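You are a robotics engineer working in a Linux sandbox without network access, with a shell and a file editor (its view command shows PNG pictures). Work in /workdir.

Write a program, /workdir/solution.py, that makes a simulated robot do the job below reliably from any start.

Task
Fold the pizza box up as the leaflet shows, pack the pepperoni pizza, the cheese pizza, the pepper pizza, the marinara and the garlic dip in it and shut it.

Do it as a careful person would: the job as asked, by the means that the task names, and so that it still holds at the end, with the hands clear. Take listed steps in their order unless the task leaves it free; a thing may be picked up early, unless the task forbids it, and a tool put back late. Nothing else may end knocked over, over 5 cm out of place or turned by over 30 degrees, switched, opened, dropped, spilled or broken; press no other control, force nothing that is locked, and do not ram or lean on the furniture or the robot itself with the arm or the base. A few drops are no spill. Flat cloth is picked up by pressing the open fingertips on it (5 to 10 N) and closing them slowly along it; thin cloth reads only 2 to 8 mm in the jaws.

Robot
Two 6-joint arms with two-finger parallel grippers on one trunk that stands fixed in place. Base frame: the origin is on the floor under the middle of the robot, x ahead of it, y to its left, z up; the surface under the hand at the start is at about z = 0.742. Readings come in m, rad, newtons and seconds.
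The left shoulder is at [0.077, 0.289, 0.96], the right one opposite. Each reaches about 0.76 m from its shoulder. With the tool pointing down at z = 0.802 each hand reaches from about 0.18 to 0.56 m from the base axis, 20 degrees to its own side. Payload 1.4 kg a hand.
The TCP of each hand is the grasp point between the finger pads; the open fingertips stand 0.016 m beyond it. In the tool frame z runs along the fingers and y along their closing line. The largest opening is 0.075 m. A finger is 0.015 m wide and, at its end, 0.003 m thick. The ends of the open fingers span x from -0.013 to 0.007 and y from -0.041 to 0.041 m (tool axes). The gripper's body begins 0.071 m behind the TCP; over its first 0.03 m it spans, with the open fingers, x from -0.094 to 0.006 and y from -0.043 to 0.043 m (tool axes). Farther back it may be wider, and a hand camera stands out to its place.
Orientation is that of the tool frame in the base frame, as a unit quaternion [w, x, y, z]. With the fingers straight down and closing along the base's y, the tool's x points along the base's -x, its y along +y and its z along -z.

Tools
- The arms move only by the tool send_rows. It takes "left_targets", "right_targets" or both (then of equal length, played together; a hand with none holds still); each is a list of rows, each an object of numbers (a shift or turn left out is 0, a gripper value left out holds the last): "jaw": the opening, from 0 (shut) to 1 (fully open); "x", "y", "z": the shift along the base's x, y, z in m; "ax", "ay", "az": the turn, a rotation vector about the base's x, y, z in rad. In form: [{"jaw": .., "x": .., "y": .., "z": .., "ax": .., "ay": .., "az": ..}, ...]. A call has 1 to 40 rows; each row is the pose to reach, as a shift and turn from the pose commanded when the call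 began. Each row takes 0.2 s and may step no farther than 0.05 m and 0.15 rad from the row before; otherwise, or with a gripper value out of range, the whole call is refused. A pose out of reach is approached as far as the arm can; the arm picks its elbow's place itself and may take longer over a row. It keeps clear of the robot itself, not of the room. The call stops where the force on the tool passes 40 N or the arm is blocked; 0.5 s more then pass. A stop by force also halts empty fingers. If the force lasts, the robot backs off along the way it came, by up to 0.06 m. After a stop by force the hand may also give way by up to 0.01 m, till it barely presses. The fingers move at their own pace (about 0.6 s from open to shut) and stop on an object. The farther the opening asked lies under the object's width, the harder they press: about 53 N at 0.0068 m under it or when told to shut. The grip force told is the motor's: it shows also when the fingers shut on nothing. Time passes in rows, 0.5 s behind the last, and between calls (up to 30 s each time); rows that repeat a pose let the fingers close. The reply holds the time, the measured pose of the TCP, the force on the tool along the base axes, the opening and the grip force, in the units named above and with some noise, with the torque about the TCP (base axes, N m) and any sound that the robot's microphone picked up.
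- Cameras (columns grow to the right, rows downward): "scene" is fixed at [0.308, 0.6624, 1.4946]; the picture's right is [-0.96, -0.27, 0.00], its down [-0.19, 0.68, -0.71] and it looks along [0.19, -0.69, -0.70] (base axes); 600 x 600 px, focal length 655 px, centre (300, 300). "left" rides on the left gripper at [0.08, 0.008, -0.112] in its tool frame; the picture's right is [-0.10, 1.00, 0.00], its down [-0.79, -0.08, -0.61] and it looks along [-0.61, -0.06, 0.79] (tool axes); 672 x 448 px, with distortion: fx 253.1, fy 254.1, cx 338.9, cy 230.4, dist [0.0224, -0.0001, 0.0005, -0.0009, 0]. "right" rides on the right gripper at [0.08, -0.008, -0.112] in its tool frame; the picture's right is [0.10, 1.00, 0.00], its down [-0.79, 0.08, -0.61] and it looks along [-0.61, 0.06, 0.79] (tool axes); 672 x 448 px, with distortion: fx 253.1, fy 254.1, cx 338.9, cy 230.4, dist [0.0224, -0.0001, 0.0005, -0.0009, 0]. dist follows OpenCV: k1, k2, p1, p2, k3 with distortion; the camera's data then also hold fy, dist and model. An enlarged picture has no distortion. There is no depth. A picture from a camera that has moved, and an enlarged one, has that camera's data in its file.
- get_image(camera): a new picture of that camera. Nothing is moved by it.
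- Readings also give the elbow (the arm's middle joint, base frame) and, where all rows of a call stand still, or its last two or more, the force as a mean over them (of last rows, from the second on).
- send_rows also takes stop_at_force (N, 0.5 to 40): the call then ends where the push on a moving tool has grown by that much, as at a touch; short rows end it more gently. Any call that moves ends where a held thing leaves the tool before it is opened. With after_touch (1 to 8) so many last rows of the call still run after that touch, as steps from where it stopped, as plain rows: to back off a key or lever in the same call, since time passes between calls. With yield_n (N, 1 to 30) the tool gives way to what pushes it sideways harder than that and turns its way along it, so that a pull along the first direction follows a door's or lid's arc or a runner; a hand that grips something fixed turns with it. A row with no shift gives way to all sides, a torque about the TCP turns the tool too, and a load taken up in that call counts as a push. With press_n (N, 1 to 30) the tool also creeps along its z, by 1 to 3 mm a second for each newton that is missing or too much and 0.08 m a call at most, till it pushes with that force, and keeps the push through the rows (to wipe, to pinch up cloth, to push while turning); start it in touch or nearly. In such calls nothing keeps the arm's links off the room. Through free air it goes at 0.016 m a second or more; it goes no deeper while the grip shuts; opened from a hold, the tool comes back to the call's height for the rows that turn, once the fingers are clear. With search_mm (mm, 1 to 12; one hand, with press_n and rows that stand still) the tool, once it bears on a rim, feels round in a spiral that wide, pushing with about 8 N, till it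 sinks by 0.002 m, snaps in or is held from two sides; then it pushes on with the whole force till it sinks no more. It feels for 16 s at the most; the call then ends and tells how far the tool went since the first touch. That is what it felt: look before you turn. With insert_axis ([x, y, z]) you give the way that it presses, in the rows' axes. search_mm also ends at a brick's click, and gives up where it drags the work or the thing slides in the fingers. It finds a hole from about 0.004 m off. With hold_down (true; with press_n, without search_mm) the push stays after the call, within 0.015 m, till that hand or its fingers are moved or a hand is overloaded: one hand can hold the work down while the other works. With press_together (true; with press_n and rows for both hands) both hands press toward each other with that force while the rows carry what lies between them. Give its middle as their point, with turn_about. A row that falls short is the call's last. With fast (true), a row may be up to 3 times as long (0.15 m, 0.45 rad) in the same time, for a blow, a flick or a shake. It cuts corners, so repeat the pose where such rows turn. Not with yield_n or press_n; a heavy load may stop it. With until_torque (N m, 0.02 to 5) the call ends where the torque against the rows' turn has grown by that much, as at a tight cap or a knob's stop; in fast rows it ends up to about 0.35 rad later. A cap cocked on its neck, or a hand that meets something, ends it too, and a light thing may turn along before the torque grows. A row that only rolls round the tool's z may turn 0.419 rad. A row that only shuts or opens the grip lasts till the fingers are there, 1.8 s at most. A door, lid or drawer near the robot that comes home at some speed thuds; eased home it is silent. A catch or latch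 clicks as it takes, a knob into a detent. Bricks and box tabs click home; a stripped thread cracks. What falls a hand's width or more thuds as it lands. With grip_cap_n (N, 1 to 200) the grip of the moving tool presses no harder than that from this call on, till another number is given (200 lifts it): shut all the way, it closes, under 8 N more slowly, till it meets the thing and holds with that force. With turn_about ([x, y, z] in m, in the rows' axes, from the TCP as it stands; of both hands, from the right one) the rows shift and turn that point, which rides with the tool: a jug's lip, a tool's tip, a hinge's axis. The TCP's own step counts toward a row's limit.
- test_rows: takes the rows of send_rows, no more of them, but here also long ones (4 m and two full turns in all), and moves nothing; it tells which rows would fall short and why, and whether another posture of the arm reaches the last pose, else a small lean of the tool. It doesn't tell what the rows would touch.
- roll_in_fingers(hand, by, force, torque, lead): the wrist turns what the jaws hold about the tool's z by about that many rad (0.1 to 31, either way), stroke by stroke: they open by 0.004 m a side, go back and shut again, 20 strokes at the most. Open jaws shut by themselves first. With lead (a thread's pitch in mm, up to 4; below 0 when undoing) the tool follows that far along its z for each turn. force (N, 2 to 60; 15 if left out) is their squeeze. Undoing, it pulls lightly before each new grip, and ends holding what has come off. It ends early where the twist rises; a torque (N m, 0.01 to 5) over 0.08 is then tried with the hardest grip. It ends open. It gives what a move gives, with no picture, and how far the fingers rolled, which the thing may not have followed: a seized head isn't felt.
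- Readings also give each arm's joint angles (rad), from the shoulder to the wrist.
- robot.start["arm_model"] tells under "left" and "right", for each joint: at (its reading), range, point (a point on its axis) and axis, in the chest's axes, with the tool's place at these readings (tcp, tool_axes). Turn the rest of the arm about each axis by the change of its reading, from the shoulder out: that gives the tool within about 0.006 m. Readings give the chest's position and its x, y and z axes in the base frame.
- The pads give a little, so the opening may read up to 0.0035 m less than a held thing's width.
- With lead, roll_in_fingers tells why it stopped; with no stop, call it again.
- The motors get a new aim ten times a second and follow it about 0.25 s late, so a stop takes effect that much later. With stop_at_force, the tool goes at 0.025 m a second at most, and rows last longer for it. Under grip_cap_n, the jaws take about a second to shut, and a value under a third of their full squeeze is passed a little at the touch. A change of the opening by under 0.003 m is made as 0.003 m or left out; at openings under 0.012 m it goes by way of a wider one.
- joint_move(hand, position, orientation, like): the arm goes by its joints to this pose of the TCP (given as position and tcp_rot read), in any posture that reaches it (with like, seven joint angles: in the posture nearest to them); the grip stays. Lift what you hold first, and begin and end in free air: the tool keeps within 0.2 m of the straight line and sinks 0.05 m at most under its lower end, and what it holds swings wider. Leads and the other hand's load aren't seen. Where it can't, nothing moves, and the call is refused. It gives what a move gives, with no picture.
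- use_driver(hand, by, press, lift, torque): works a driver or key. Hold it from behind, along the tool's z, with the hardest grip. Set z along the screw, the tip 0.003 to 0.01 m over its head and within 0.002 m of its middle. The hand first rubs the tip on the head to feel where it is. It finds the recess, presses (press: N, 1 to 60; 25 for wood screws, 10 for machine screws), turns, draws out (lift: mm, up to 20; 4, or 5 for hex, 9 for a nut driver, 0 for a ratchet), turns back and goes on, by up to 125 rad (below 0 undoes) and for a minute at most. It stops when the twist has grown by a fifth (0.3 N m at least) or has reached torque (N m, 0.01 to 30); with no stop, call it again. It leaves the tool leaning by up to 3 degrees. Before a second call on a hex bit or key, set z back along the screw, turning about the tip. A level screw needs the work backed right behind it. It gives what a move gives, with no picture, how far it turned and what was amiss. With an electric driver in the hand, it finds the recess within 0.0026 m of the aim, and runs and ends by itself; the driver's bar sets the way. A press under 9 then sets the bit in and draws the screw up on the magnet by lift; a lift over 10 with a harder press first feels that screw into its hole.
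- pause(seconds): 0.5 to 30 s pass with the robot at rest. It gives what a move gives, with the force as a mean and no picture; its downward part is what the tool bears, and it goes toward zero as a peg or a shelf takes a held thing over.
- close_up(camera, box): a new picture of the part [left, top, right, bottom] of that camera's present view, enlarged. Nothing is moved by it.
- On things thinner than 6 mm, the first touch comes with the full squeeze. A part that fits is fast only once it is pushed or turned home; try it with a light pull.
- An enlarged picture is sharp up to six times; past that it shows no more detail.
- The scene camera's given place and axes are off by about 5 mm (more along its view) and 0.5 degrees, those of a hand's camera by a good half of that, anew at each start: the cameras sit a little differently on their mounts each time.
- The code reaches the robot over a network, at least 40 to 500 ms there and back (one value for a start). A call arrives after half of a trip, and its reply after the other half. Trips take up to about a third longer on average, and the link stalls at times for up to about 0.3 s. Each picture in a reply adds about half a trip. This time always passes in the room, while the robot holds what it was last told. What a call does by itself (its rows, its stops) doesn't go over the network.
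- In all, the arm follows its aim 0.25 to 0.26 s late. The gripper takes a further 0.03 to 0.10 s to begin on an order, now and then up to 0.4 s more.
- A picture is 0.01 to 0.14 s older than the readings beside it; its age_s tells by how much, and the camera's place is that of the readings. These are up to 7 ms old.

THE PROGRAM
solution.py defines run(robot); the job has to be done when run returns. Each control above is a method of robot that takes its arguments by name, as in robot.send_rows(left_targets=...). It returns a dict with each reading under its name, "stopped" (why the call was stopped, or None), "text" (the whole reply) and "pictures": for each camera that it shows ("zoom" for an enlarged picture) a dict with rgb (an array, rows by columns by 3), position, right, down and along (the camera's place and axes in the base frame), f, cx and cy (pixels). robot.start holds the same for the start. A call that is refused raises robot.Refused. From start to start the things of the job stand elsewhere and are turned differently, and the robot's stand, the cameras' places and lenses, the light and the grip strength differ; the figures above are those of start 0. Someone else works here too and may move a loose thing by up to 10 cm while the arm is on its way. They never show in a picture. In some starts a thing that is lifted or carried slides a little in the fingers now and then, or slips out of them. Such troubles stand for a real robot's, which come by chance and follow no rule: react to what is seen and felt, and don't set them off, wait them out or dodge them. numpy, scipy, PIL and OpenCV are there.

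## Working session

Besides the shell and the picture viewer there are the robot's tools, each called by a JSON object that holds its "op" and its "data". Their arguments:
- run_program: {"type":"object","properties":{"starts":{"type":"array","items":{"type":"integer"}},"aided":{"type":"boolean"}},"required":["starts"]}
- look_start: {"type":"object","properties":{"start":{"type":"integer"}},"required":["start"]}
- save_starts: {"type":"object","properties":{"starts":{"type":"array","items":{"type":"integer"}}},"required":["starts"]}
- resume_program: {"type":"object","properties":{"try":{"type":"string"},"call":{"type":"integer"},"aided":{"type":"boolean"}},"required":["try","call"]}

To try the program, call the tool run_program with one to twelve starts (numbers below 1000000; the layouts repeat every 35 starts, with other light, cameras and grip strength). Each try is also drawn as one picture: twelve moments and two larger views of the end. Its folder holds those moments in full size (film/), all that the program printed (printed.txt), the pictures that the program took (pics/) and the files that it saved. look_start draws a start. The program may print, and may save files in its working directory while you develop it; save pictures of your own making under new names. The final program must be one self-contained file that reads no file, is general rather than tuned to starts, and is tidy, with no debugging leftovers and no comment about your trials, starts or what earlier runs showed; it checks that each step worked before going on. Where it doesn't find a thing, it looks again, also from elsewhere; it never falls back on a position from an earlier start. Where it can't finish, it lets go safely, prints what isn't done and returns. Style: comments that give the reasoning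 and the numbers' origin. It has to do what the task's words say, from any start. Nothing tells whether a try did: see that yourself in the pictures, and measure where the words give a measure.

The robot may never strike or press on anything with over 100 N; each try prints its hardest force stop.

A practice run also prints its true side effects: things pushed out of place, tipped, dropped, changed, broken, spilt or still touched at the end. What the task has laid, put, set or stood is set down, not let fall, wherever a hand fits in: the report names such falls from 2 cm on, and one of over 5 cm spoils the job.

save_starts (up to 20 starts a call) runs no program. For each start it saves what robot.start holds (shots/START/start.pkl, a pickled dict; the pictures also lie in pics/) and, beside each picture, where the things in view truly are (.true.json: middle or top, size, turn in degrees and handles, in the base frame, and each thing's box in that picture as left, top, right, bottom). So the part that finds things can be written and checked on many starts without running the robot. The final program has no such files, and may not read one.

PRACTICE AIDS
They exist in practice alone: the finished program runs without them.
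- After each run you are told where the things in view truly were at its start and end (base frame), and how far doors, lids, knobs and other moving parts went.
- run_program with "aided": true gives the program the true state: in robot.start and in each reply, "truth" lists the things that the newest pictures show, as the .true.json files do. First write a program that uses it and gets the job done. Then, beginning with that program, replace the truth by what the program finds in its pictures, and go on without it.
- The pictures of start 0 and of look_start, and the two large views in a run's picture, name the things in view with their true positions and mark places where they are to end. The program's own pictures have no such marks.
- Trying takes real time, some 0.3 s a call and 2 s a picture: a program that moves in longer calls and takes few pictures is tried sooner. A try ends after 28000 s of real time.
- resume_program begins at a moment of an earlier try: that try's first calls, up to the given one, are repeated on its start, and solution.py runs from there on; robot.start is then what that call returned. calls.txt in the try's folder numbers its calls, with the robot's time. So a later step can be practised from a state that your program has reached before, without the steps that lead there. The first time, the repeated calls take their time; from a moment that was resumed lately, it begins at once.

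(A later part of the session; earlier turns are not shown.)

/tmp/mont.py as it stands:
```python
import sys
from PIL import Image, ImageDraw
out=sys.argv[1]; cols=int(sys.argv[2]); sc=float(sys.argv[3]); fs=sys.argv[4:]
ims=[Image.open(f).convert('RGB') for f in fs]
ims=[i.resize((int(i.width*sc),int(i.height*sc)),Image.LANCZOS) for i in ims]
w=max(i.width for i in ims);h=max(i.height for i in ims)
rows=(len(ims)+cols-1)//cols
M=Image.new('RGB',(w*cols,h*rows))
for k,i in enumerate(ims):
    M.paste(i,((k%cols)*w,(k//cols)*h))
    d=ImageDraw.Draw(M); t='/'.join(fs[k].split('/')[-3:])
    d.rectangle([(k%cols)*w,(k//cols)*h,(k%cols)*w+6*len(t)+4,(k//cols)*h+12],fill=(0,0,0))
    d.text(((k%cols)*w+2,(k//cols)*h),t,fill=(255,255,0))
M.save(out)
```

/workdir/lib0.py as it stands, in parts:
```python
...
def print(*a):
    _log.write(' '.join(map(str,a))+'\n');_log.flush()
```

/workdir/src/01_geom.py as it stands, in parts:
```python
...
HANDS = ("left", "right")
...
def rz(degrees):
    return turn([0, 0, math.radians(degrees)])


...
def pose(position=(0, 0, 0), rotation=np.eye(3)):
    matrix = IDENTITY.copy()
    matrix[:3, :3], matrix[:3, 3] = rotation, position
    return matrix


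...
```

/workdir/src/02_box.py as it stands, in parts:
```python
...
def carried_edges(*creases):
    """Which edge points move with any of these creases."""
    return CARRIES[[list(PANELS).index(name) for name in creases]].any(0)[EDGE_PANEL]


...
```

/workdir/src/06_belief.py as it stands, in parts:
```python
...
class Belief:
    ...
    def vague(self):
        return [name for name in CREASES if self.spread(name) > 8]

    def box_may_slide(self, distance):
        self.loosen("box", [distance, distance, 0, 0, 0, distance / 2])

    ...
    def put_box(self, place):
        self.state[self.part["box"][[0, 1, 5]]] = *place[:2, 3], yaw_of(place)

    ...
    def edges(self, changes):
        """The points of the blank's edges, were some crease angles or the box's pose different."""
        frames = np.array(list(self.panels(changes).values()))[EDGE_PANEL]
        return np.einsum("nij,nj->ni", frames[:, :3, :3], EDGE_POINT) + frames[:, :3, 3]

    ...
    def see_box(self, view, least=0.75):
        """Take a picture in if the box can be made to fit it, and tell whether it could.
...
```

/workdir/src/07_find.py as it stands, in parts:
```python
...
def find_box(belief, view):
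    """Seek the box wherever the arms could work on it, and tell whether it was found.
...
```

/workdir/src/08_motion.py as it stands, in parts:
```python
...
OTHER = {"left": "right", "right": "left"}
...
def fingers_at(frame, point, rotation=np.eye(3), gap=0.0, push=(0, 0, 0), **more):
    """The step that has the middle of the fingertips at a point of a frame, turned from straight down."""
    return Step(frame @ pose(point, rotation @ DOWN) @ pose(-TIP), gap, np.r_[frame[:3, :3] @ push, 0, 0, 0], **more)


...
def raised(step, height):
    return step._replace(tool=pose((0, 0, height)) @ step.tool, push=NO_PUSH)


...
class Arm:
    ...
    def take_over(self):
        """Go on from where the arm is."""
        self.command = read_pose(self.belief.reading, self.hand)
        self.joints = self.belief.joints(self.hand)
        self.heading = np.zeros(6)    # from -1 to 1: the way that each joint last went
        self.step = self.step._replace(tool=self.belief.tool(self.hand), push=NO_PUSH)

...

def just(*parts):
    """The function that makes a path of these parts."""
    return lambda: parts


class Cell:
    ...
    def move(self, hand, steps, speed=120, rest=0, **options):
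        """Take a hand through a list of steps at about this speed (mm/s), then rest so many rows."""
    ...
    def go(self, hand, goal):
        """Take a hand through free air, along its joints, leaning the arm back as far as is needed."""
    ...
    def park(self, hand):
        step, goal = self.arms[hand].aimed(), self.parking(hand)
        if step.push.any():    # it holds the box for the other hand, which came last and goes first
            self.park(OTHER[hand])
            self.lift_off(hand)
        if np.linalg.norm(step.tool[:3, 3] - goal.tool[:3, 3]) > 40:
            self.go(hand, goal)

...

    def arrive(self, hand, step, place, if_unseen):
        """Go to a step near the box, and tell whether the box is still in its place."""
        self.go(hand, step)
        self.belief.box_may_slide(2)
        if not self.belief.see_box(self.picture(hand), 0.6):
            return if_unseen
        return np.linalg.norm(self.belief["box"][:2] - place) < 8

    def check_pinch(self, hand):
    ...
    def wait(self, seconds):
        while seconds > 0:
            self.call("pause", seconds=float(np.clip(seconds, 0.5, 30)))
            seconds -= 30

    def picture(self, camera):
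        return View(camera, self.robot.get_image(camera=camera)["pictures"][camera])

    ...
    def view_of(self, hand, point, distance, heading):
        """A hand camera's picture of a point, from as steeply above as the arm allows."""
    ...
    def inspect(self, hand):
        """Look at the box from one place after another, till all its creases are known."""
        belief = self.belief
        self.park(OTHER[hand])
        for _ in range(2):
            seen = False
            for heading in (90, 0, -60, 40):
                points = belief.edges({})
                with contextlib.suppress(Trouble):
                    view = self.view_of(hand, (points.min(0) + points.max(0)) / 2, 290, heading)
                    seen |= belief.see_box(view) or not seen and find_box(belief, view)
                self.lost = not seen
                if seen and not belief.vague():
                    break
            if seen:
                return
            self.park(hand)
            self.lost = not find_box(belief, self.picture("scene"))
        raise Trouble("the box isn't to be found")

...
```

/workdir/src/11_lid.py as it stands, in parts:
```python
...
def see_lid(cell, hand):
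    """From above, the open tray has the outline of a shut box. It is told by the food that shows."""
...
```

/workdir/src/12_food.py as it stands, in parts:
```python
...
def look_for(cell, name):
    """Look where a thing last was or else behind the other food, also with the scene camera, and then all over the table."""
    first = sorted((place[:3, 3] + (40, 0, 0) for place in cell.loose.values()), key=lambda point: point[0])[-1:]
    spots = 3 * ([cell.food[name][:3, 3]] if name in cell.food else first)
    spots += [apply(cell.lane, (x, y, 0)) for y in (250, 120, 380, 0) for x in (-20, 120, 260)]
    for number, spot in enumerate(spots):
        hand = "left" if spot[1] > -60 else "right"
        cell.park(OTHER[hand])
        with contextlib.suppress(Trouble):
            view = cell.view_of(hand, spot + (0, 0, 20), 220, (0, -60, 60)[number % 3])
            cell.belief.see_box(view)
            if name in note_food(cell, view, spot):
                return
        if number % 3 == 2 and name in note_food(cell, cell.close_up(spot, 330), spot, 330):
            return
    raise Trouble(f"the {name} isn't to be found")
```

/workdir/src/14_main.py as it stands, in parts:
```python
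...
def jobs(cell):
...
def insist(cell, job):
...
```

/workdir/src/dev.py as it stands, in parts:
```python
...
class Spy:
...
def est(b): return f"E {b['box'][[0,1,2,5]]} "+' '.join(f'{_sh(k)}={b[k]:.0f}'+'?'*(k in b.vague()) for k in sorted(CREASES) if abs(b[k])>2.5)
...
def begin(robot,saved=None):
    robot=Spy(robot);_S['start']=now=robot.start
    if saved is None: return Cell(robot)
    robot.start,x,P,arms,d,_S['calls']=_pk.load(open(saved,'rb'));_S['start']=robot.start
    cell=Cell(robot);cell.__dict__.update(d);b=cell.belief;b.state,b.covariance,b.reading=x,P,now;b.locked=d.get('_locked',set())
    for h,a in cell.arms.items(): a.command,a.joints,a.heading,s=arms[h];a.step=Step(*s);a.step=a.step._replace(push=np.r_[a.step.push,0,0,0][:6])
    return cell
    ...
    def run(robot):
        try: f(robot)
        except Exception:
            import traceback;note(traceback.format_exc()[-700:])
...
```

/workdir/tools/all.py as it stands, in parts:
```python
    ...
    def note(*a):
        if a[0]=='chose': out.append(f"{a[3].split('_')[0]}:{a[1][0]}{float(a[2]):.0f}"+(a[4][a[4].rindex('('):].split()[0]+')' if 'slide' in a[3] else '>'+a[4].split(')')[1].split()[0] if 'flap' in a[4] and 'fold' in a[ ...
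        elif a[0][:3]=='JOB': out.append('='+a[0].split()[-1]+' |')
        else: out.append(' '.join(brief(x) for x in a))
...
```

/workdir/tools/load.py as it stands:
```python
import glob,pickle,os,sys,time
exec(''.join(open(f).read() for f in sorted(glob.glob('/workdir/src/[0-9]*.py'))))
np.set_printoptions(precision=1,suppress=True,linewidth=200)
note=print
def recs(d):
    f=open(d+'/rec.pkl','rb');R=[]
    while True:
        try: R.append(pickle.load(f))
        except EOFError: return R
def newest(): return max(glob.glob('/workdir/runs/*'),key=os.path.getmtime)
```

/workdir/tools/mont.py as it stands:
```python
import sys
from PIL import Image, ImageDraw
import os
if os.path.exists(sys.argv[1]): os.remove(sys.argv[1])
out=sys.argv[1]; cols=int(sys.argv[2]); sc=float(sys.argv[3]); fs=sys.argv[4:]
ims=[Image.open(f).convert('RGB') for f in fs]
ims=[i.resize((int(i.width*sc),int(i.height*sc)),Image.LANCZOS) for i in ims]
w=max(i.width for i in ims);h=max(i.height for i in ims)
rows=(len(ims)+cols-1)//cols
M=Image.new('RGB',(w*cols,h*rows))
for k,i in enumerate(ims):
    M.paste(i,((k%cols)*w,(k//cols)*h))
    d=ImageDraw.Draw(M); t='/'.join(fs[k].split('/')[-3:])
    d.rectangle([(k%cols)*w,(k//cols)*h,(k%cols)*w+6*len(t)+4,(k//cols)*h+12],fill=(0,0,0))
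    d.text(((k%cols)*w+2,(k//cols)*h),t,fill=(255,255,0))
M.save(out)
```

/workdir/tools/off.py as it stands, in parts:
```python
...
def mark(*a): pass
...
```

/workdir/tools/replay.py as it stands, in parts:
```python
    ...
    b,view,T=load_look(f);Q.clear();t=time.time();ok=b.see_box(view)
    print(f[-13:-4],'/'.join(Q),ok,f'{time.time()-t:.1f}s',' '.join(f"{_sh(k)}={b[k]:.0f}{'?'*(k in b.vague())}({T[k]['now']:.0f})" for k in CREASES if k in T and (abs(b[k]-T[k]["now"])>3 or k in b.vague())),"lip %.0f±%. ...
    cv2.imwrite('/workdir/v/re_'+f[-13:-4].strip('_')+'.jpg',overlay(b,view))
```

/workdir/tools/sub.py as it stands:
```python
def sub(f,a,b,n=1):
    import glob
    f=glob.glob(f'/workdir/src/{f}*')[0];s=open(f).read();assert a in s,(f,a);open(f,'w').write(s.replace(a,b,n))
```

```bash
cd /workdir && sed -i 's/,"lip %.0f±%.0f"%(b\["lip"\],b.spread("lip")))/,*["%s %.0f±%.0f"%(k,b[k],b.spread(k)) for k in os.environ.get("S","").split()])/' tools/replay.py; S="front top inner" python3 tools/replay.py runs/077_start8/look_{302,304,306,308,314,344,346,348,350}_* | cut -c1-120; python3 tools/mont.py v/m.jpg 2 0.8 v/re_302_left.jpg v/re_314_left.jpg v/re_344_left.jpg v/re_348_left.jpg; grep -c "inner=[0-9]*?" runs/077_start*/log.txt | tr '\n' ' '; grep -h "gap 4[0-9]\.[0-9]/" runs/077_start*/log.txt | grep -v lifted| grep "inner=" | awk '{print}' | sed 's/.*gap/gap/' | grep -v "inner=1[0-9][0-9]" | cut -c1-80
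```

```text
_302_left 0.86 True 2.1s  front 54±5 top 10±10 inner 54±10
_304_left 0.89 True 0.3s  front 54±5 top 10±10 inner 54±10
_306_left 0.88 True 0.3s  front 53±5 top 10±10 inner 54±10
_308_left 0.90 True 0.3s  front 52±5 top 10±10 inner 54±10
_314_left 0.90 True 0.3s front=52(11) top=10?(3) inner=54?(52) front 52±5 top 10±10 inner 54±10
_344_left 0.90 True 0.3s  front 5±4 top 4±4 inner 95±10
_346_left 0.93 True 0.2s  front 5±4 top 4±4 inner 95±10
_348_left 0.93 True 0.2s  front 9±1 top 4±4 inner 95±10
_350_left 0.88 True 0.2s  front 9±1 top 4±4 inner 95±10
runs/077_start1/log.txt:0 runs/077_start10/log.txt:0 runs/077_start11/log.txt:0 runs/077_start12/log.txt:2 runs/077_start14/log.txt:0 runs/077_start2/log.txt:0 runs/077_start3/log.txt:0 runs/077_start4/log.txt:0 runs/077_start5/log.txt:0 runs/077_start6/log.txt:0 runs/077_start8/log.txt:14 runs/077_start9/log.txt:0 gap 47.2/42.6 T front=68 inner=84 lfe=86 rfe=86 top=-4
gap 47.0/42.2 T front=71 inner=87 lfe=87 top=6
gap 47.0/42.5 T front=73 inner=92 top=7
```

View /workdir/v/m.jpg

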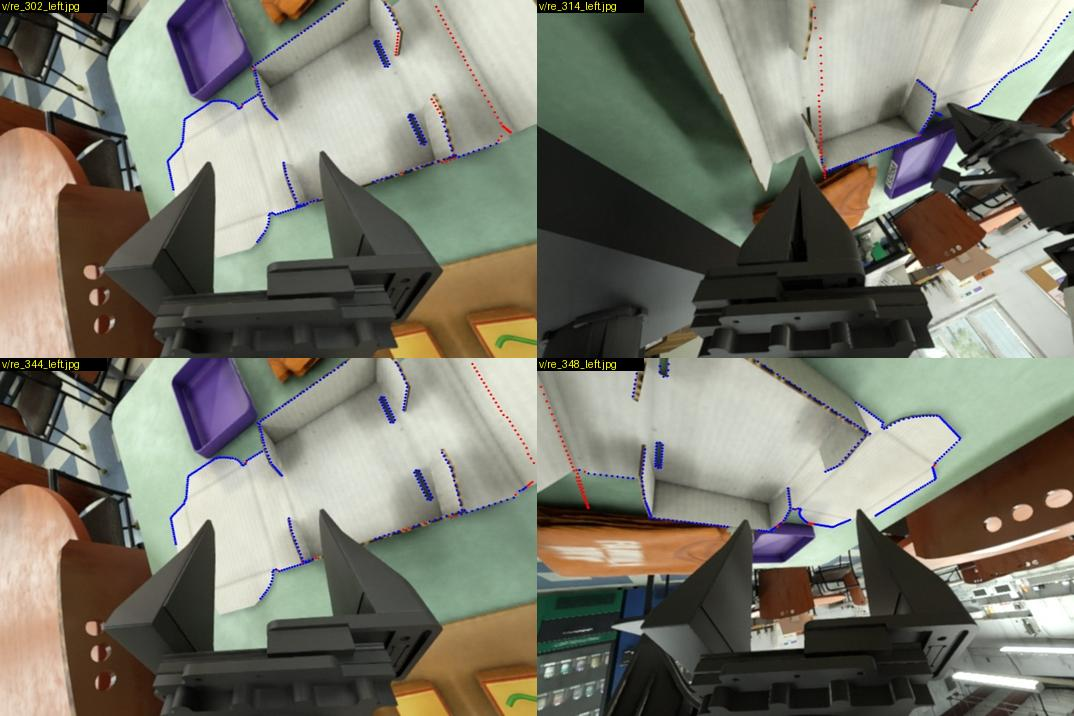

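```bash
cd /workdir && W=140 tools/lg 077_start11 10 11 | grep -v " work " | head -24; echo -----; W=150 tools/lg 077_start12 0 1 | head -20; echo ----;  W=140 tools/lg 077_start14 9 10 | grep -B6 -A1 TROUBLE
```

```text
chose left 0.2 slide_path (left (35 50 0 0 23 0) (370 -96 746)) None
 look 523_left q=0.90 E top=82(86) inner=97(93) 
 look 530_left q=0.91 E top=82(86) dbox=[-0.6 -3.3 -1.3 0.2] 
chose right 4.4 tip_path (right (-35 50 48 180 28 0) back 60) None
 look 533_right q=0.70 E top=82(86) inner=97(93) dbox=[-4.1 -4.7 -1.4 -0.5] 
#536 tipped r tip [97.4 -91.3 45.2] err [4.6 1.2 11.9] rot [-0. -1.4 0.2] F [-3.5 -1.6 2. ] gap 1.9/54.2 T back=30 box=(408 -92 787 y-8 t31)
 snap 537 
 look 541_right q=0.85 E top=82(86) inner=97(93) T back=10 box=(390 -88 747 y-7 t0)
TROUBLE raise the back wall and the lid no arm can get there
 look 543_right q=0.86 E top=82(86) inner=97(93) 
JOB raise the back wall and the lid #0 -> 8
chose right 4.4 tip_path (right (-35 50 48 180 28 0) back 60) None
 look 545_right q=0.73/0.71front,inner,rbe E top=82(86) inner=97(93) 
#548 tipped r tip [94.3 -89.8 38.2] err [1.6 2.7 4.9] rot [0.2 -0.8 0.7] F [-4.1 -0.8 2. ] gap 1.9/54.0 T back=54 lid=5 rbe=91 box=(430 -91 
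 snap 549 
 look 553_right q=0.88 E top=82(86) T back=23 lid=0 box=(391 -86 747 y-7 t0)
chose right 0.2 slide_path (right (-35 50 0 180 23 0) (290 -86 746)) None
 look 555_right q=0.92 E top=82(86) T inner=94
 look 562_right q=0.89 E top=82(86) T box=(293 -82 747 y-6 t0)
chose left 4.6 raise_path (1 (-21 79 57)) [5. 30. 0.]
 look 564_right q=0.92 E top=82(86) 
 look 567_left q=0.60/0.60 LOST 
 look 572_left q=0.87/0.86lip E top=82(86) T box=(294 -82 747 y-6 t0)
chose left 7.3 raise_path (1 (-21 79 57)) [5. 30. 0.]
-----
chose left 0.0 prise_path (left 27 0 0 0 4) None
#35 lifted l tip [-3.4 115.4 10.2] err [-3.4 13.7 -6.4] rot [3.7 1.9 -2.1] F [1.1 5.5 25.9] gap 48.7/0.1 T box=(349 -38 739 y-7 t0)
 look 038_left q=0.95 T box=(350 -43 739 y-7 t0)
 look 040_left q=0.96 E dbox=[2.1 2.5 -0.9 0.9] 
chose left 0.0 prise_path (left 27 0 0 0 3) None
#48 lifted l tip [-1.5 106.9 10.2] err [-1.5 5.3 -6.3] rot [2.1 0.5 -0.3] F [1.3 4.5 24.1] gap 49.9/6.3 T L=35 box=(350 -42 739 y-7 t0)
 look 051_left q=0.96 T L=15 box=(350 -43 739 y-7 t0)
chose left 0.0 prise_path (left 27 0 0 0 5) None
#61 lifted l tip [-1.3 104.7 9.2] err [-1.3 3. -7.3] rot [1.3 -0.2 0.1] F [1.3 3. 24.1] gap 49.0/6.3 T L=51 box=(350 -40 739 y-7 t0)
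 look 064_left q=0.95 T L=26 box=(349 -41 739 y-7 t0)
chose right 5.4 fold_path (left (-25 50 -12 0 20 54) 155 {lbe:-22 lfe:-22}) None
TROUBLE fold the left side up the right hand has missed the card
 look 082_right q=0.94 T L=28 box=(348 -68 739 y-5 t0)
JOB fold the left side up #0 -> 26
chose right 1.9 fold_path (left (-25 50 0 0 20 56) 155 {lbe:-22 lfe:-22}) None
 look 084_right q=0.95 E dbox=[-0.7 1.6 -0.8 0.7] 
#89 over r tip [-23.9 68.8 19.8] err [1.1 4.3 7.2] rot [0.9 0.1 0. ] F [-1.5 -0.1 4. ] gap 5.8/33.8 T L=144 lbe=-14 lfe=-14 box=(350 -67 740 y-5 t0)
 look 093_right q=0.95 E lfe=-22?(-27) T L=92 lbe=-27 lfe=-27 box=(348 -67 739 y-5 t0)
JOB fold the left side up #1 -> 91
----
chose right 0.0 prise_path (lip 27 0 0 0 2) None
 look 491_right q=0.77/0.77rf 
#496 lifted r tip [260.8 -1.1 1.4] err [-12. -1.1 -14.7] rot [-0.7 2.3 0.9] F [4.3 1.8 22.7] gap 47.1/3.9 T lip=69
 look 499_right q=0.74/0.72rf/0.74/0.72rf LOST T lip=39
chose right 0.2 fold_path (lip (0 43 0 0 20 44) 112 {}) None
 look 503_right q=0.85 E lip=42(39) 
TROUBLE fold the lid's front flap a path is out of the right arm's reach
JOB fold the lid's front flap #0 -> 43
```

```bash
cd /workdir && cat > tools/when.py <<'E'
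# when.py run... : at which looks other things moved by more than 4 mm
import sys,glob,pickle,numpy as np
for d in sys.argv[1:]:
    last={};out=[];prev={}
    for f in sorted(glob.glob(d+'/look_*.pkl')+glob.glob(d+'/food_*.pkl'),key=lambda f:int(f.split('_')[-2])):
        T=pickle.load(open(f,'rb'))[2];n=int(f.split('_')[-2])
        for k,v in T.items():
            if 'centre' in v and 'now' not in v and not any(w in k for w in('pizza','dip','marinara')):
                c=np.array(v['centre'])*1000
                if k in last and np.linalg.norm(c-last[k])>4: out.append(f'{k} {prev[k]}..{n} {(c-last[k]).round()[:2]}');last[k]=c
                last.setdefault(k,c);prev[k]=n
    if out: print(d.split('/')[-1],'; '.join(out))
E
python3 tools/when.py runs/077_start*; grep MARK runs/077_start12/log.txt | awk '{printf "%s:%s ",$2,$4}'
```

```text
077_start1 folded orange t-shirt 7..9 [2. 8.]; folded orange t-shirt 14..21 [-2. -8.]; folded orange t-shirt 23..80 [ -3. -10.]; folded orange t-shirt 80..91 [-2. -4.]; prize tray 16..296 [ 2. -6.]; folded orange t-shirt 440..554 [1. 9.]; folded orange t-shirt 554..561 [ -1. -10.]; folded orange t-shirt 763..789 [ 1. 10.]; folded orange t-shirt 789..837 [ -1. -10.]
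077_start10 folded orange t-shirt 7..9 [3. 8.]; folded orange t-shirt 14..21 [-3. -8.]; folded orange t-shirt 21..23 [3. 8.]; folded orange t-shirt 112..116 [-3. -8.]; folded orange t-shirt 211..253 [3. 8.]; folded orange t-shirt 253..267 [-3. -8.]; folded orange t-shirt 294..398 [3. 8.]; folded orange t-shirt 398..593 [-3. -8.]; folded orange t-shirt 709..734 [3. 8.]
077_start11 folded orange t-shirt 9..14 [3. 8.]; folded orange t-shirt 14..21 [-3. -8.]; folded orange t-shirt 67..78 [-3. -6.]; folded orange t-shirt 201..220 [-1.  6.]; folded orange t-shirt 220..247 [ 1. -6.]; folded orange t-shirt 247..251 [-1.  6.]; folded orange t-shirt 251..261 [ 1. -6.]; folded orange t-shirt 388..447 [-1.  6.]; folded orange t-shirt 459..471 [ 1. -6.]; folded orange t-shirt 471..523 [-1.  6.]; folded orange t-shirt 523..530 [ 1. -6.]; folded orange t-shirt 666..668 [-1.  6.]; folded orange t-shirt 668..675 [ 1. -6.]; folded orange t-shirt 682..692 [-1.  6.]; folded orange t-shirt 701..704 [ 1. -6.]; folded orange t-shirt 707..717 [-1.  6.]; folded orange t-shirt 717..732 [ 1. -6.]; folded orange t-shirt 735..741 [-1.  6.]; folded orange t-shirt 750..757 [ 1. -6.]
077_start12 folded orange t-shirt 23..26 [2. 8.]; folded orange t-shirt 38..40 [-2. -8.]; folded orange t-shirt 40..42 [2. 8.]; folded orange t-shirt 42..51 [-2. -8.]; folded orange t-shirt 53..55 [2. 8.]; folded orange t-shirt 64..66 [-2. -8.]; folded orange t-shirt 170..173 [2. 8.]; folded orange t-shirt 173..188 [-2. -8.]; folded orange t-shirt 299..318 [2. 8.]; folded orange t-shirt 318..325 [-2. -8.]; prize tray 173..355 [ 1. -7.]; folded orange t-shirt 393..395 [2. 8.]; folded orange t-shirt 395..397 [-2. -8.]; folded orange t-shirt 477..479 [2. 8.]; folded orange t-shirt 479..489 [-2. -8.]; folded orange t-shirt 491..493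 [2. 8.]; folded orange t-shirt 501..503 [-2. -8.]; folded orange t-shirt 503..523 [2. 8.]; folded orange t-shirt 535..548 [-2. -8.]; folded orange t-shirt 561..563 [2. 8.]; folded orange t-shirt 563..578 [-2. -8.]; wooden serving board 818..949 [-9. 29.]
077_start14 folded orange t-shirt 9..11 [1. 8.]; folded orange t-shirt 16..23 [-1. -8.]; folded orange t-shirt 27..74 [ 5. -7.]; folded orange t-shirt 194..212 [-4.  3.]; folded orange t-shirt 212..231 [ 3. -6.]; folded orange t-shirt 389..523 [-3.  6.]; folded orange t-shirt 523..530 [ 3. -6.]; folded orange t-shirt 621..623 [-3.  6.]; folded orange t-shirt 623..630 [ 3. -6.]; folded orange t-shirt 709..726 [-3.  6.]; folded orange t-shirt 726..733 [ 3. -6.]; folded orange t-shirt 733..736 [-3.  6.]
077_start2 folded orange t-shirt 14..21 [-2. -8.]; folded orange t-shirt 123..145 [1. 7.]; folded orange t-shirt 195..216 [-1. -8.]; folded orange t-shirt 253..275 [1. 8.]; folded orange t-shirt 296..303 [-1. -8.]; folded orange t-shirt 321..323 [1. 8.]; folded orange t-shirt 490..493 [-1. -8.]; folded orange t-shirt 505..513 [1. 8.]; folded orange t-shirt 513..517 [-1. -8.]; folded orange t-shirt 517..602 [1. 8.]; folded orange t-shirt 645..680 [-1. -8.]; folded orange t-shirt 768..775 [1. 8.]
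077_start3 folded orange t-shirt 9..14 [2. 8.]; folded orange t-shirt 14..21 [-2. -8.]; folded orange t-shirt 94..102 [-2.  6.]; folded orange t-shirt 102..106 [ 0. -8.]; folded orange t-shirt 537..555 [0. 8.]; folded orange t-shirt 555..562 [ 0. -8.]; folded orange t-shirt 678..687 [0. 8.]; folded orange t-shirt 687..698 [ 0. -8.]; folded orange t-shirt 698..700 [0. 8.]; folded orange t-shirt 700..707 [ 0. -8.]; folded orange t-shirt 710..716 [0. 8.]; folded orange t-shirt 716..727 [ 0. -8.]; folded orange t-shirt 730..736 [0. 8.]; folded orange t-shirt 745..753 [ 0. -8.]; folded orange t-shirt 753..756 [0. 8.]; folded orange t-shirt 756..815 [ 0. -8.]
077_start4 folded orange t-shirt 5..7 [1. 8.]; folded orange t-shirt 14..21 [-1. -8.]; folded orange t-shirt 21..23 [1. 8.]; folded orange t-shirt 23..70 [-2. -9.]; folded orange t-shirt 109..122 [-1. -2.]; folded orange t-shirt 122..141 [1. 0.]; folded orange t-shirt 247..275 [-1.  0.]; folded orange t-shirt 275..282 [1. 0.]; folded orange t-shirt 282..284 [-1.  0.]; folded orange t-shirt 408..461 [1. 0.]; folded orange t-shirt 864..892 [-1.  0.]
077_start5 folded orange t-shirt 5..7 [2. 8.]; folded orange t-shirt 7..14 [-2. -8.]; folded orange t-shirt 24..65 [2. 6.]; folded orange t-shirt 65..72 [-1. -7.]; folded orange t-shirt 116..135 [1. 7.]; folded orange t-shirt 135..157 [-1. -7.]; folded orange t-shirt 232..235 [1. 7.]; folded orange t-shirt 235..242 [-1. -7.]; folded orange t-shirt 242..244 [1. 7.]; folded orange t-shirt 244..251 [-1. -7.]; folded orange t-shirt 251..253 [1. 7.]; folded orange t-shirt 253..255 [-1. -7.]; folded orange t-shirt 255..273 [1. 7.]; folded orange t-shirt 273..383 [-1. -7.]; folded orange t-shirt 456..464 [1. 7.]; folded orange t-shirt 464..468 [-1. -7.]; folded orange t-shirt 468..525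 [1. 7.]; folded orange t-shirt 525..569 [-1. -7.]
077_start6 folded orange t-shirt 98..106 [0. 7.]; folded orange t-shirt 106..110 [-1. -8.]; prize tray 16..122 [ -2. -13.]; folded orange t-shirt 159..162 [1. 8.]; folded orange t-shirt 162..177 [-1. -8.]; folded orange t-shirt 262..266 [1. 8.]; folded orange t-shirt 266..276 [-1. -8.]; folded orange t-shirt 504..531 [1. 8.]; folded orange t-shirt 531..614 [-1. -8.]; folded orange t-shirt 728..735 [1. 8.]; folded orange t-shirt 741..744 [-1. -8.]; folded orange t-shirt 744..746 [1. 8.]; folded orange t-shirt 746..753 [-1. -8.]; folded orange t-shirt 756..762 [1. 8.]; folded orange t-shirt 762..773 [-1. -8.]; folded orange t-shirt 776..782 [1. 8.]; folded orange t-shirt 791..800 [-1. -8.]
077_start8 folded orange t-shirt 3..5 [3. 8.]; folded orange t-shirt 14..21 [-3. -8.]; folded orange t-shirt 66..78 [ -3. -11.]; folded orange t-shirt 91..99 [-3. 16.]; folded orange t-shirt 99..103 [  2. -17.]; folded orange t-shirt 160..163 [-2. 17.]; folded orange t-shirt 163..178 [  2. -17.]; folded orange t-shirt 346..348 [-2. 17.]; folded orange t-shirt 348..350 [  2. -17.]; folded orange t-shirt 493..679 [-2. 17.]; folded orange t-shirt 679..803 [  2. -17.]; folded orange t-shirt 921..983 [-2. 17.]
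077_start9 folded orange t-shirt 3..5 [2. 8.]; folded orange t-shirt 7..21 [-2. -8.]; folded orange t-shirt 21..75 [2. 8.]; folded orange t-shirt 75..82 [-2. -8.]; folded orange t-shirt 85..93 [2. 8.]; folded orange t-shirt 105..109 [-2. -8.]; folded orange t-shirt 139..142 [2. 8.]; folded orange t-shirt 142..160 [-2. -8.]; folded orange t-shirt 160..163 [2. 8.]; folded orange t-shirt 163..200 [-2. -8.]; folded orange t-shirt 218..236 [2. 8.]; folded orange t-shirt 245..261 [-2. -8.]; folded orange t-shirt 261..265 [2. 8.]; folded orange t-shirt 265..298 [-2. -8.]; folded orange t-shirt 475..487 [2. 8.]; folded orange t-shirt 487..496 [-2. -8.]; folded orange t-shirt 496..500 [2. 8.]; folded orange t-shirt 508..541 [-2. -8.]; folded orange t-shirt 614..617 [2. 8.]; folded orange t-shirt 617..626 [-2. -8.]; folded orange t-shirt 723..864 [2. 8.]
0:24 1:96 2:151 3:189 4:236 5:278 6:315 7:467 8:521 9:579 10:622 11:708 12:729 13:752 14:787 15:813 16:839 
```

```bash
cd /workdir && sed -i "s/for w in('pizza','dip','marinara')/for w in('pizza','dip','marinara','shirt')/" tools/when.py && python3 - <<'E'
exec(open('tools/sub.py').read())
sub('08','''    def arrive(self, hand, step, place, if_unseen):
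        """Go to a step near the box, and tell whether the box is still in its place."""
        self.go(hand, step)
        self.belief.box_may_slide(2)
        if not self.belief.see_box(self.picture(hand), 0.6):
            return if_unseen
        return np.linalg.norm(self.belief["box"][:2] - place) < 8
''','''    def arrive(self, hand, step, place, lenient):
        """Go to a step near the box, and tell whether the box is still in its place.

        The arm's errors change with its posture, so a box that hasn't moved can seem a centimetre off.
        """
        self.go(hand, step)
        self.belief.box_may_slide(2)
        if not self.belief.see_box(self.picture(hand), 0.6):
            return lenient
        return np.linalg.norm(self.belief["box"][:2] - place) < (16 if lenient else 8)
''')
sub('08','''        belief = self.belief
        self.park(OTHER[hand])
        for _ in range(2):
            seen = False
            for heading in (90, 0, -60, 40):
                points = belief.edges({})
                with contextlib.suppress(Trouble):
                    view = self.view_of(hand, (points.min(0) + points.max(0)) / 2, 290, heading)
                    seen |= belief.see_box(view) or not seen and find_box(belief, view)
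                self.lost = not seen
                if seen and not belief.vague():
                    break
''','''        belief = self.belief
        for _ in range(2):
            seen = False
            for heading in (90, 0, -60, 40):
                self.park(OTHER[hand])
                points = belief.edges({})
                if seen:
                    points = np.r_[points[carried_edges(*belief.vague())], [belief["box"][:3]]]
                with contextlib.suppress(Trouble):
                    view = self.view_of(hand, (points.min(0) + points.max(0)) / 2, 290, heading)
                    seen |= belief.see_box(view) or not seen and find_box(belief, view)
                self.lost = not seen
                if seen and not belief.vague():
                    break
                hand = nearer_hand(belief["box"])
''')
sub('08','''def just(*parts):''','''def nearer_hand(point):
    return "left" if point[1] > -40 else "right"


def just(*parts):''')
sub('12','''hand = "left" if spot[1] > -60 else "right"''','hand = nearer_hand(spot)')
E
cp runs/077_start4/mark_16.pkl m.pkl; sed -n '864,866p' runs/077_start4/calls.txt | cut -c1-100; python3 - <<'E'
import pickle
T=pickle.load(open('/workdir/runs/077_start4/look_864_left.pkl','rb'))[2];print(T['pizza box']['centre'],T['pizza box']['yaw']+90,{k:round(v['now']) for k,v in T.items() if 'now' in v})
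E
cat mk
```

```text
864 2974.0 s get_image
865 2985.5 s send_rows
866 2990.1 s send_rows
[0.363, -0.181, 0.742] 12.0 {'lip': 61, 'left flap': 92, 'right': 90, 'right flap': 87, 'lid': 50, 'top': 87, 'inner': 92}
#!/bin/bash
# mk exp.py : builds a development solution.py
cd /workdir; cat src/[0-9]*.py src/dev.py ${1:-exp.py} > solution.py; python3 -c "import ast;ast.parse(open('solution.py').read())"
```

```bash
cd /workdir && cat > exp.py <<'E'
@guarded
def run(robot):
    cell=begin(robot,'/workdir/m.pkl')
    _S['calls']=864
    for a in cell.arms.values(): a.take_over()
    cell.belief.put_box(pose((370,-180,0),rz(12)))
    see_lid(cell,'left')
    note(est(cell.belief));mark(cell,'open')
    insist(cell,list(jobs(cell))[-1]); mark(cell,'17')
E
./mk
```

```text
(no output)
```

{"op": "resume_program", "data": {"try": "077_start4", "call": 864, "aided": true}}

```text
start 4: the program ran to its end; ended at 3974 s after 237 calls; force stops 1, the hardest at 43 N; side effects: none; picture: runs/078_start4/film.png
truly, at the start (base frame, m): pizza box middle [0.402, -0.183, 0.742], turned -87.0 degrees; pepperoni pizza middle [0.569, 0.097, 0.758], turned -85.0 degrees; pizza box inside top [0.404, -0.183, 0.743], turned -87.0 degrees; cheese pizza middle [0.495, 0.091, 0.758], turned -83.0 degrees; pepper pizza middle [0.421, 0.086, 0.758], turned -86.0 degrees; marinara middle [0.346, 0.12, 0.759], turned -86.0 degrees; garlic dip middle [0.352, 0.04, 0.759], turned -86.0 degrees; pizza box left front ear middle [0.294, -0.072, 0.742], turned to -0.0 degrees (shut 90.0, open 0.0); pizza box front wall middle [0.301, -0.188, 0.742], turned to -0.0 degrees (shut 90.0, open 0.0); pizza box wall top middle [0.273, -0.19, 0.742], turned to -0.0 degrees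 (shut 90.0, open 0.0); pizza box left side middle [0.396, -0.067, 0.742], turned to 0.0 degrees (shut 90.0, open 0.0); wooden serving board middle [0.454, 0.088, 0.744], turned -86.0 degrees; pizza box inner wall middle [0.246, -0.191, 0.742], turned to 0.0 degrees (shut 90.0, open 0.0); orange t-shirt middle [0.35, 0.328, 0.767], its own corners (two of the hem, then the upper outer ends) [[0.378, 0.275, 0.746], [0.329, 0.296, 0.742], [0.382, 0.341, 0.742], [0.205, 0.311, 0.748]], the middle of its top edge [0.307, 0.363, 0.742], 20% lying open; pizza box left back ear middle [0.497, -0.063, 0.742], turned to 0.0 degrees (shut 90.0, open 0.0); pizza box right front ear middle [0.305, -0.304, 0.742], turned to -0.0 degrees (shut 90.0, open 0.0)
truly, at the end (base frame, m): pizza box middle [0.337, -0.227, 0.742], turned -73.0 degrees; pepperoni pizza middle [0.338, -0.168, 0.753], turned 25.0 degrees; pizza box inside top [0.339, -0.226, 0.743], turned -73.0 degrees; cheese pizza middle [0.363, -0.22, 0.753], turned 19.0 degrees; pepper pizza middle [0.38, -0.275, 0.753], turned -167.0 degrees; marinara middle [0.31, -0.279, 0.754], turned -114.0 degrees; garlic dip middle [0.283, -0.204, 0.754], turned -18.0 degrees; pizza box lid flap middle [0.399, -0.208, 0.927], turned to 61.0 degrees (shut 90.0, open 0.0); pizza box left lid wing middle [0.385, -0.121, 0.85], turned to 88.5 degrees (shut 90.0, open 0.0); pizza box right lid wing middle [0.438, -0.292, 0.85], turned to 75.3 degrees (shut 90.0, open 0.0); pizza box lid middle [0.429, -0.199, 0.85], turned to 49.7 degrees (shut 90.0, open 0.0); pizza box right side middle [0.364, -0.315, 0.767], turned to 88.9 degrees (shut 90.0, open 0.0); pizza box wall top middle [0.267, -0.248, 0.791], turned to 86.1 degrees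 (shut 90.0, open 0.0); folded orange t-shirt middle [0.425, -0.452, 0.772], turned -75.0 degrees; pizza box inner wall middle [0.27, -0.247, 0.767], turned to 93.0 degrees (shut 90.0, open 0.0); pizza box front wall middle [0.264, -0.249, 0.767], turned to 89.4 degrees (shut 90.0, open 0.0)
truly, parts that move: pizza box left front ear turns from 90 (shut) to 0 (open) degrees: -0 at the start, -43.9 to 137.2 on the way, 89.6 at the end; pizza box front wall turns from 90 (shut) to 0 (open) degrees: -0 at the start, -4.8 to 90.7 on the way, 89.4 at the end; pizza box wall top turns from 90 (shut) to 0 (open) degrees: -0 at the start, -0.1 to 88.9 on the way, 86.1 at the end; pizza box left side turns from 90 (shut) to 0 (open) degrees: 0 at the start, 0 to 152 on the way, 88.9 at the end; pizza box inner wall turns from 90 (shut) to 0 (open) degrees: 0 at the start, 0 to 154.9 on the way, 93 at the end; pizza box left back ear turns from 90 (shut) to 0 (open) degrees: 0 at the start, -44.4 to 146.2 on the way, 87.4 at the end; pizza box right front ear turns from 90 (shut) to 0 (open) degrees: -0 at the start, -42.3 to 140.1 on the way, 89.6 at the end; pizza box right side turns from 90 (shut) to 0 (open) degrees: 0 at the start, -0.4 to 151.7 on the way, 88.9 at the end
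Trouble when trying to shut the lid: the lid is stuck
Trouble when trying to shut the lid: the lid is stuck
Trouble when trying to shut the lid: the lid is stuck
Trouble when trying to shut the lid: the lid is stuck
Trouble when trying to shut the lid: the lid is stuck
```

```bash
cd /workdir; sed 's/  */ /g; s/\[ /[/g' runs/078_start4/log.txt | sed 's/ rot \[[^]]*\]//' | cut -c1-170 | head -46; ls runs/078_start4/snap* | head -8
```

```text
 look 868_left q=0.89 E top=82(87) inner=97(92) lip=67(61) dbox=[5.8 1.1 -1.5 -0.1] T front=89 inner=92 lip=61 R=90 rf=87 rfe=90 top=87 box=(363 -181 742 y12 t0)
E [368.8 -179.9 740.5 11.9] back=44 front=91 inner=97 L=89 lbe=85 lf=91 lfe=90 lid=46 lip=67 R=88 rbe=87 rf=87 rfe=90 top=82
MARK open call 869 t 2985.10
shut 15.43 left ['(1 49 44 46 67)', '(-1 0 33)', '(1 12 15 33)']
 look 872_right q=0.87 E top=82(87) inner=97(92) T lfe=90 rbe=88
#879 work [-0.4 0.5 0.7] l tip [72.7 57.5 134. ] err [-3. -0.5 -0.5] F [0.9 -0.2 -0.8] gap 74.5/0.1 T lbe=87 lf=92 lid=50
#882 work [-0.1 0.3 0.2] l tip [3. 59.3 143.5] err [1.4 1.3 -0.7] F [1.1 -1.7 0. ] gap 74.5/0.0 T lid=57
#883 work [-0.3 0.1 0.3] l tip [-1.8 58.4 158.5] err [0.2 0.4 -0.8] F [1.1 0. -1.5] gap 74.5/0.1 
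#889 work [-2.4 -1.6 -2.7] l tip [-24.9 53.4 147.6] err [18.5 -4.6 15.8] F [2.9 2.5 4.8] gap 74.9/1.6 T lf=90 lid=58 box=(361 -180 742 y13 t0)
 snap 890 
#891 waited l tip [-56.3 59. 134.8] err [-12.9 1. 3. ] F [-0.1 0.2 1.3] gap 74.5/0.0 T lid=60 rf=88 box=(360 -180 742 y13 t0)
 snap 892 
#893 waited l tip [-56.5 59. 134.7] err [-13.1 1. 2.9] F [0.4 -0.1 0.9] gap 74.5/0.4 
 snap 894 
#895 waited l tip [-56.6 59.1 134.7] err [-13.2 1.1 2.9] F [1.2 0.3 1.3] gap 74.5/0.3 
 look 903_left q=0.61/0.61back,L,lid/0.87 E top=82(87) inner=97(92) T R=89 rf=87 box=(358 -215 742 y18 t0)
TROUBLE shut the lid the lid is stuck
 look 906_left q=0.90 E top=82(87) dbox=[2.9 -0. -1.4 0.1] T lid=50
JOB shut the lid #0 -> 99
chose left 6.0 slide_path (left (-35 50 -15 0 23 0) (350 -184 741)) None
 look 908_left q=0.79/0.78back,lid E top=82(87) inner=97(92) T L=89
#914 work [-0.1 0.7 -0.2] l tip [-17.8 123.4 29.1] err [-0.4 -4.5 1.8] F [0.2 -1.7 2. ] gap 2.2/54.7 T back=50 box=(346 -192 742 y9 t0)
 look 917_left q=0.91 E top=82(87) dbox=[5.5 1.7 -1.4 0.8] 
shut 13.48 left ['(1 49 47 52 61)', '(-1 0 33)', '(1 12 15 33)']
 look 920_right q=0.87 E top=82(87) inner=97(92) 
#927 work [-0.5 0.9 1.1] l tip [57.4 56.9 134.1] err [-2.7 -1.1 -1.2] F [2.5 -2.6 -0.2] gap 73.4/0.1 T lid=51
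#931 work [-0.9 0.5 0.7] l tip [-5.2 59. 138.9] err [2.2 1. 0.3] F [0.8 0. 0. ] gap 73.8/0.5 T lid=58 box=(346 -192 742 y10 t0)
#933 work [-0.8 0.5 0.9] l tip [-4.6 56.6 161.5] err [-2.6 -1.4 2.2] F [0.3 -0.2 -1.2] gap 73.8/0.0 
#939 work [-2.6 -1.3 -2.7] l tip [-21.5 51.8 148.7] err [21.9 -6.2 16.9] F [4.1 3.3 5.3] gap 74.2/2.8 T lf=89
 snap 940 
#941 waited l tip [-57.7 58.6 132.9] err [-14.3 0.6 1. ] F [0.5 -0.3 1.2] gap 73.8/0.3 T lid=61
 snap 942 
#943 waited l tip [-57.9 58.6 132.8] err [-14.5 0.6 0.9] F [0.2 0.5 1.8] gap 73.8/0.6 T box=(345 -192 742 y10 t0)
 snap 944 
#945 waited l tip [-58. 58.7 132.8] err [-14.6 0.7 0.9] F [1.3 -0.1 2.1] gap 73.8/0.4 
 look 953_left q=0.34/0.31back,L,lid/0.32back,L,lid/0.68/0.68rf LOST T box=(342 -227 742 y15 t0)
 look 953_left q=0.24/0.24L,lbe,R/0.24/0.24L,lbe,R LOST 
 look 953_left q=0.47/0.46L,rbe/0.68/0.68rf LOST 
 look 953_left q=0.53/0.53L,lbe,rbe/0.53/0.47L,lbe,rbe LOST 
 look 956_right q=0.26/0.86 E top=82(87) inner=97(92) back=52? lid=38?(51) lip=62?(61) dbox=[1.6 2.7 -1.4 0.5] T lid=51
 look 958_right q=0.88 E top=82(87) T back=52
TROUBLE shut the lid the lid is stuck
 look 960_right q=0.91 E top=82(87) inner=97(92) lip=65(61) dbox=[4.8 1.2 -1.4 0.7] 
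JOB shut the lid #1 -> 101
shut 8.94 left ['(1 49 52 49 65)', '(-1 0 33)', '(1 12 -75 22)']
 look 962_right q=0.87/0.87lf E top=82(87) inner=97(92) 
runs/078_start4/snap_1030.jpg
runs/078_start4/snap_1032.jpg
runs/078_start4/snap_1034.jpg
runs/078_start4/snap_1085.jpg
runs/078_start4/snap_1087.jpg
runs/078_start4/snap_1089.jpg
runs/078_start4/snap_890.jpg
runs/078_start4/snap_892.jpg
```

```bash
cd /workdir && cp exp.py /tmp/exp_rec.py && cat > exp.py <<'E'
@guarded
def run(robot):
    cell=begin(robot);b=cell.belief
    find_box(b,cell.scene);cell.lane=b.box
    def tell(t): note(t,*[np.r_[np.array(b.reading[h+'_position'])*1000,b.reading[h+'_ft_force']] for h in HANDS])
    r=fingers_at(np.eye(4),(340,-200,742),push=(0,0,-15));l=fingers_at(np.eye(4),(260,20,742),push=(0,0,-60))
    cell.move('right',[raised(r,30),r],rest=5);tell('right presses')
    try: cell.move('left',[raised(l,30),raised(l,0),l],speed=50,rest=5)
    except Trouble as t: note(t)
    tell('stopped');note(b.reading['text'][:600]);cell.wait(2);tell('later')
    cell.move('left',[raised(l,50)]);tell('left up')
    cell.move('right',[raised(r,50)],rest=3);tell('right up')
E
./mk
```

```text
(no output)
```

{"op": "run_program", "data": {"starts": [0], "aided": true}}

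```text
start 0: the program ran to its end; ended at 16 s after 5 calls; force stops 0; side effects: none; picture: runs/079_start0/film.png
truly, at the start (base frame, m): pizza box middle [0.313, -0.191, 0.743], turned -96.0 degrees; pepperoni pizza middle [0.594, 0.025, 0.759], turned -93.0 degrees; pizza box inside top [0.315, -0.191, 0.745], turned -96.0 degrees; cheese pizza middle [0.521, 0.03, 0.759], turned -91.0 degrees; pepper pizza middle [0.447, 0.034, 0.759], turned -94.0 degrees; marinara middle [0.377, 0.079, 0.76], turned -94.0 degrees; garlic dip middle [0.372, -0.001, 0.76], turned -94.0 degrees; pizza box back wall middle [0.414, -0.201, 0.743], turned to -0.0 degrees (shut 90.0, open 0.0); pizza box right side middle [0.302, -0.306, 0.743], turned to 0.0 degrees (shut 90.0, open 0.0); pizza box front wall middle [0.213, -0.18, 0.743], turned to -0.0 degrees (shut 90.0, open 0.0); pizza box left side middle [0.325, -0.075, 0.743], turned to 0.0 degrees (shut 90.0, open 0.0); pizza box right back ear middle [0.402, -0.316, 0.743], turned to 0.0 degrees (shut 90.0, open 0.0); pizza box left back ear middle [0.425, -0.085, 0.743], turned to 0.0 degrees (shut 90.0, open 0.0); pizza box wall top middle [0.185, -0.177, 0.743], turned to -0.0 degrees (shut 90.0, open 0.0); pizza box right front ear middle [0.2, -0.296, 0.743], turned to -0.0 degrees (shut 90.0, open 0.0); pizza box lid middle [0.51, -0.211, 0.743], turned to 0.0 degrees (shut 90.0, open 0.0)
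truly, at the end (base frame, m): pizza box middle [0.313, -0.191, 0.743], turned -96.0 degrees; pepperoni pizza middle [0.594, 0.025, 0.759], turned -93.0 degrees; pizza box inside top [0.315, -0.191, 0.745], turned -96.0 degrees; cheese pizza middle [0.521, 0.03, 0.759], turned -91.0 degrees; pepper pizza middle [0.447, 0.034, 0.759], turned -94.0 degrees; marinara middle [0.377, 0.079, 0.76], turned -94.0 degrees; garlic dip middle [0.372, -0.001, 0.76], turned -94.0 degrees; pizza box back wall middle [0.414, -0.201, 0.743], turned to 0.0 degrees (shut 90.0, open 0.0); pizza box right side middle [0.302, -0.306, 0.743], turned to 0.0 degrees (shut 90.0, open 0.0); pizza box left side middle [0.325, -0.075, 0.743], turned to 0.0 degrees (shut 90.0, open 0.0); pizza box front wall middle [0.213, -0.18, 0.743], turned to 0.0 degrees (shut 90.0, open 0.0); pizza box right back ear middle [0.402, -0.316, 0.743], turned to 0.0 degrees (shut 90.0, open 0.0); pizza box left back ear middle [0.425, -0.085, 0.743], turned to 0.0 degrees (shut 90.0, open 0.0); pizza box left front ear middle [0.223, -0.065, 0.743], turned to -0.0 degrees (shut 90.0, open 0.0); pizza box wall top middle [0.185, -0.177, 0.743], turned to -0.0 degrees (shut 90.0, open 0.0); pizza box lid middle [0.51, -0.211, 0.743], turned to -0.0 degrees (shut 90.0, open 0.0)
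truly, parts that move: pizza box back wall turns from 90 (shut) to 0 (open) degrees: -0 at the start, -0 to -0 on the way, 0 at the end; pizza box right side turns from 90 (shut) to 0 (open) degrees: 0 at the start, 0 to 0 on the way, 0 at the end; pizza box front wall turns from 90 (shut) to 0 (open) degrees: -0 at the start, -0 to -0 on the way, 0 at the end; pizza box left side turns from 90 (shut) to 0 (open) degrees: 0 at the start, 0 to 0 on the way, 0 at the end; pizza box right back ear turns from 90 (shut) to 0 (open) degrees: 0 at the start, 0 to 0 on the way, 0 at the end; pizza box left back ear turns from 90 (shut) to 0 (open) degrees: 0 at the start, 0 to 0 on the way, 0 at the end; pizza box wall top turns from 90 (shut) to 0 (open) degrees: -0 at the start, -0 to -0 on the way, -0 at the end; pizza box right front ear turns from 90 (shut) to 0 (open) degrees: -0 at the start, -0 to -0 on the way, -0 at the end
```

```bash
cd /workdir && cat runs/079_start0/log.txt | cut -c1-250
```

```text
  look 000_scene q=0.98 E dbox=[-3.3 -8.2 -3.4 -0.4] T box=(313 -191 743 y-6 t0)
right presses [315.3 105.1 954.9  -0.3   0.   -0.1] [ 337.5 -203.   759.2   -0.1   -0.8   20.2]
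  TEXT left hand out of reach, approached as far as the arm can: row 25 (row 25: the arm would meet the robot's body; short by 0.011 m and 0.017 rad)
stopped [260.5  22.3 759.3   2.1  -0.4  11.2] [ 337.5 -203.   759.2    0.8   -0.8   18.8]
time: 9.6
left_position: [0.2605, 0.0223, 0.7593]
left_tcp_rot: [0.0, -0.002, 1.0, 0.003]
left_ft_force: [2.1, -0.4, 11.2]
left_moment: [0.0, -0.09, -0.02]
left_finger_gap: 0.0
left_finger_force: 40.0
left_joint angles: [0.85, 0.665, 0.0, 1.876, 0.606, 1.574, 0.853]
left_elbow: [0.1811, 0.163, 1.168]
left hand out of reach, approached as far as the arm can: row 25 (row 25: the arm would meet the robot's body; short by 0.011 m and 0.017 rad)
right_position: [0.3375, -0.203, 0.7592]
right_tcp_rot: [-0.002, 0.0, 1.0, -0.007]
right_ft_force: [0.8, -0.8, 18.8]
right_moment: [0.02, 0.03, 0.02]
right
later [260.5  22.3 759.3   0.5   0.2  11.6] [ 337.5 -203.   759.2    0.6   -0.8   16.8]
left up [283.2 -51.7 890.9  -1.2   0.6  -0.7] [ 337.4 -203.   759.2    1.3   -0.9   21.8]
right up [283.  -52.  891.2   0.    0.2  -1.3] [ 340.  -199.6  808.4    0.    -1.2    0.9]
```

```bash
cd /workdir && grep -h "out of reach" runs/077_start*/log.txt | cut -c8-160 | head -8; sed -i 's/(340,-200,742)/(330,-290,742)/; s/(260,20,742)/(400,-75,742)/; s/note(b.reading\[.text.\]\[:600\]);//; s/raised(l,30),raised(l,0)/raised(l,150),raised(l,0)/' exp.py && ./mk
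```

```text
left hand out of reach, approached as far as the arm can: row 10 (row 10: the arm would meet the robot's body; short by 0.013 m and 0.035 rad)
left hand out of reach, approached as far as the arm can: row 11 (row 11: the arm would meet the robot's body; short by 0.008 m and 0.017 rad)
left hand out of reach, approached as far as the arm can: row 11 (row 11: the arm would meet the robot's body; short by 0.01 m and 0.035 rad)
right hand out of reach, approached as far as the arm can: row 4 (row 4: joint 4 at its end (1 is at the shoulder); short by 0.01 m and 0.017 rad)
left hand out of reach, approached as far as the arm can: row 9 (row 9: the arm would meet the robot's body; short by 0.03 m and 0.105 rad)
left hand out of reach, approached as far as the arm can: row 10 (row 10: the arm would meet the robot's body; short by 0.013 m and 0.035 rad)
right hand out of reach, approached as far as the arm can: row 9 (row 9: the arm would meet the robot's body; short by 0.011 m and 0.035 rad)
right hand out of reach, approached as far as the arm can: row 9 (row 9: the arm would meet the robot's body; short by 0.009 m and 0.035 rad)
```

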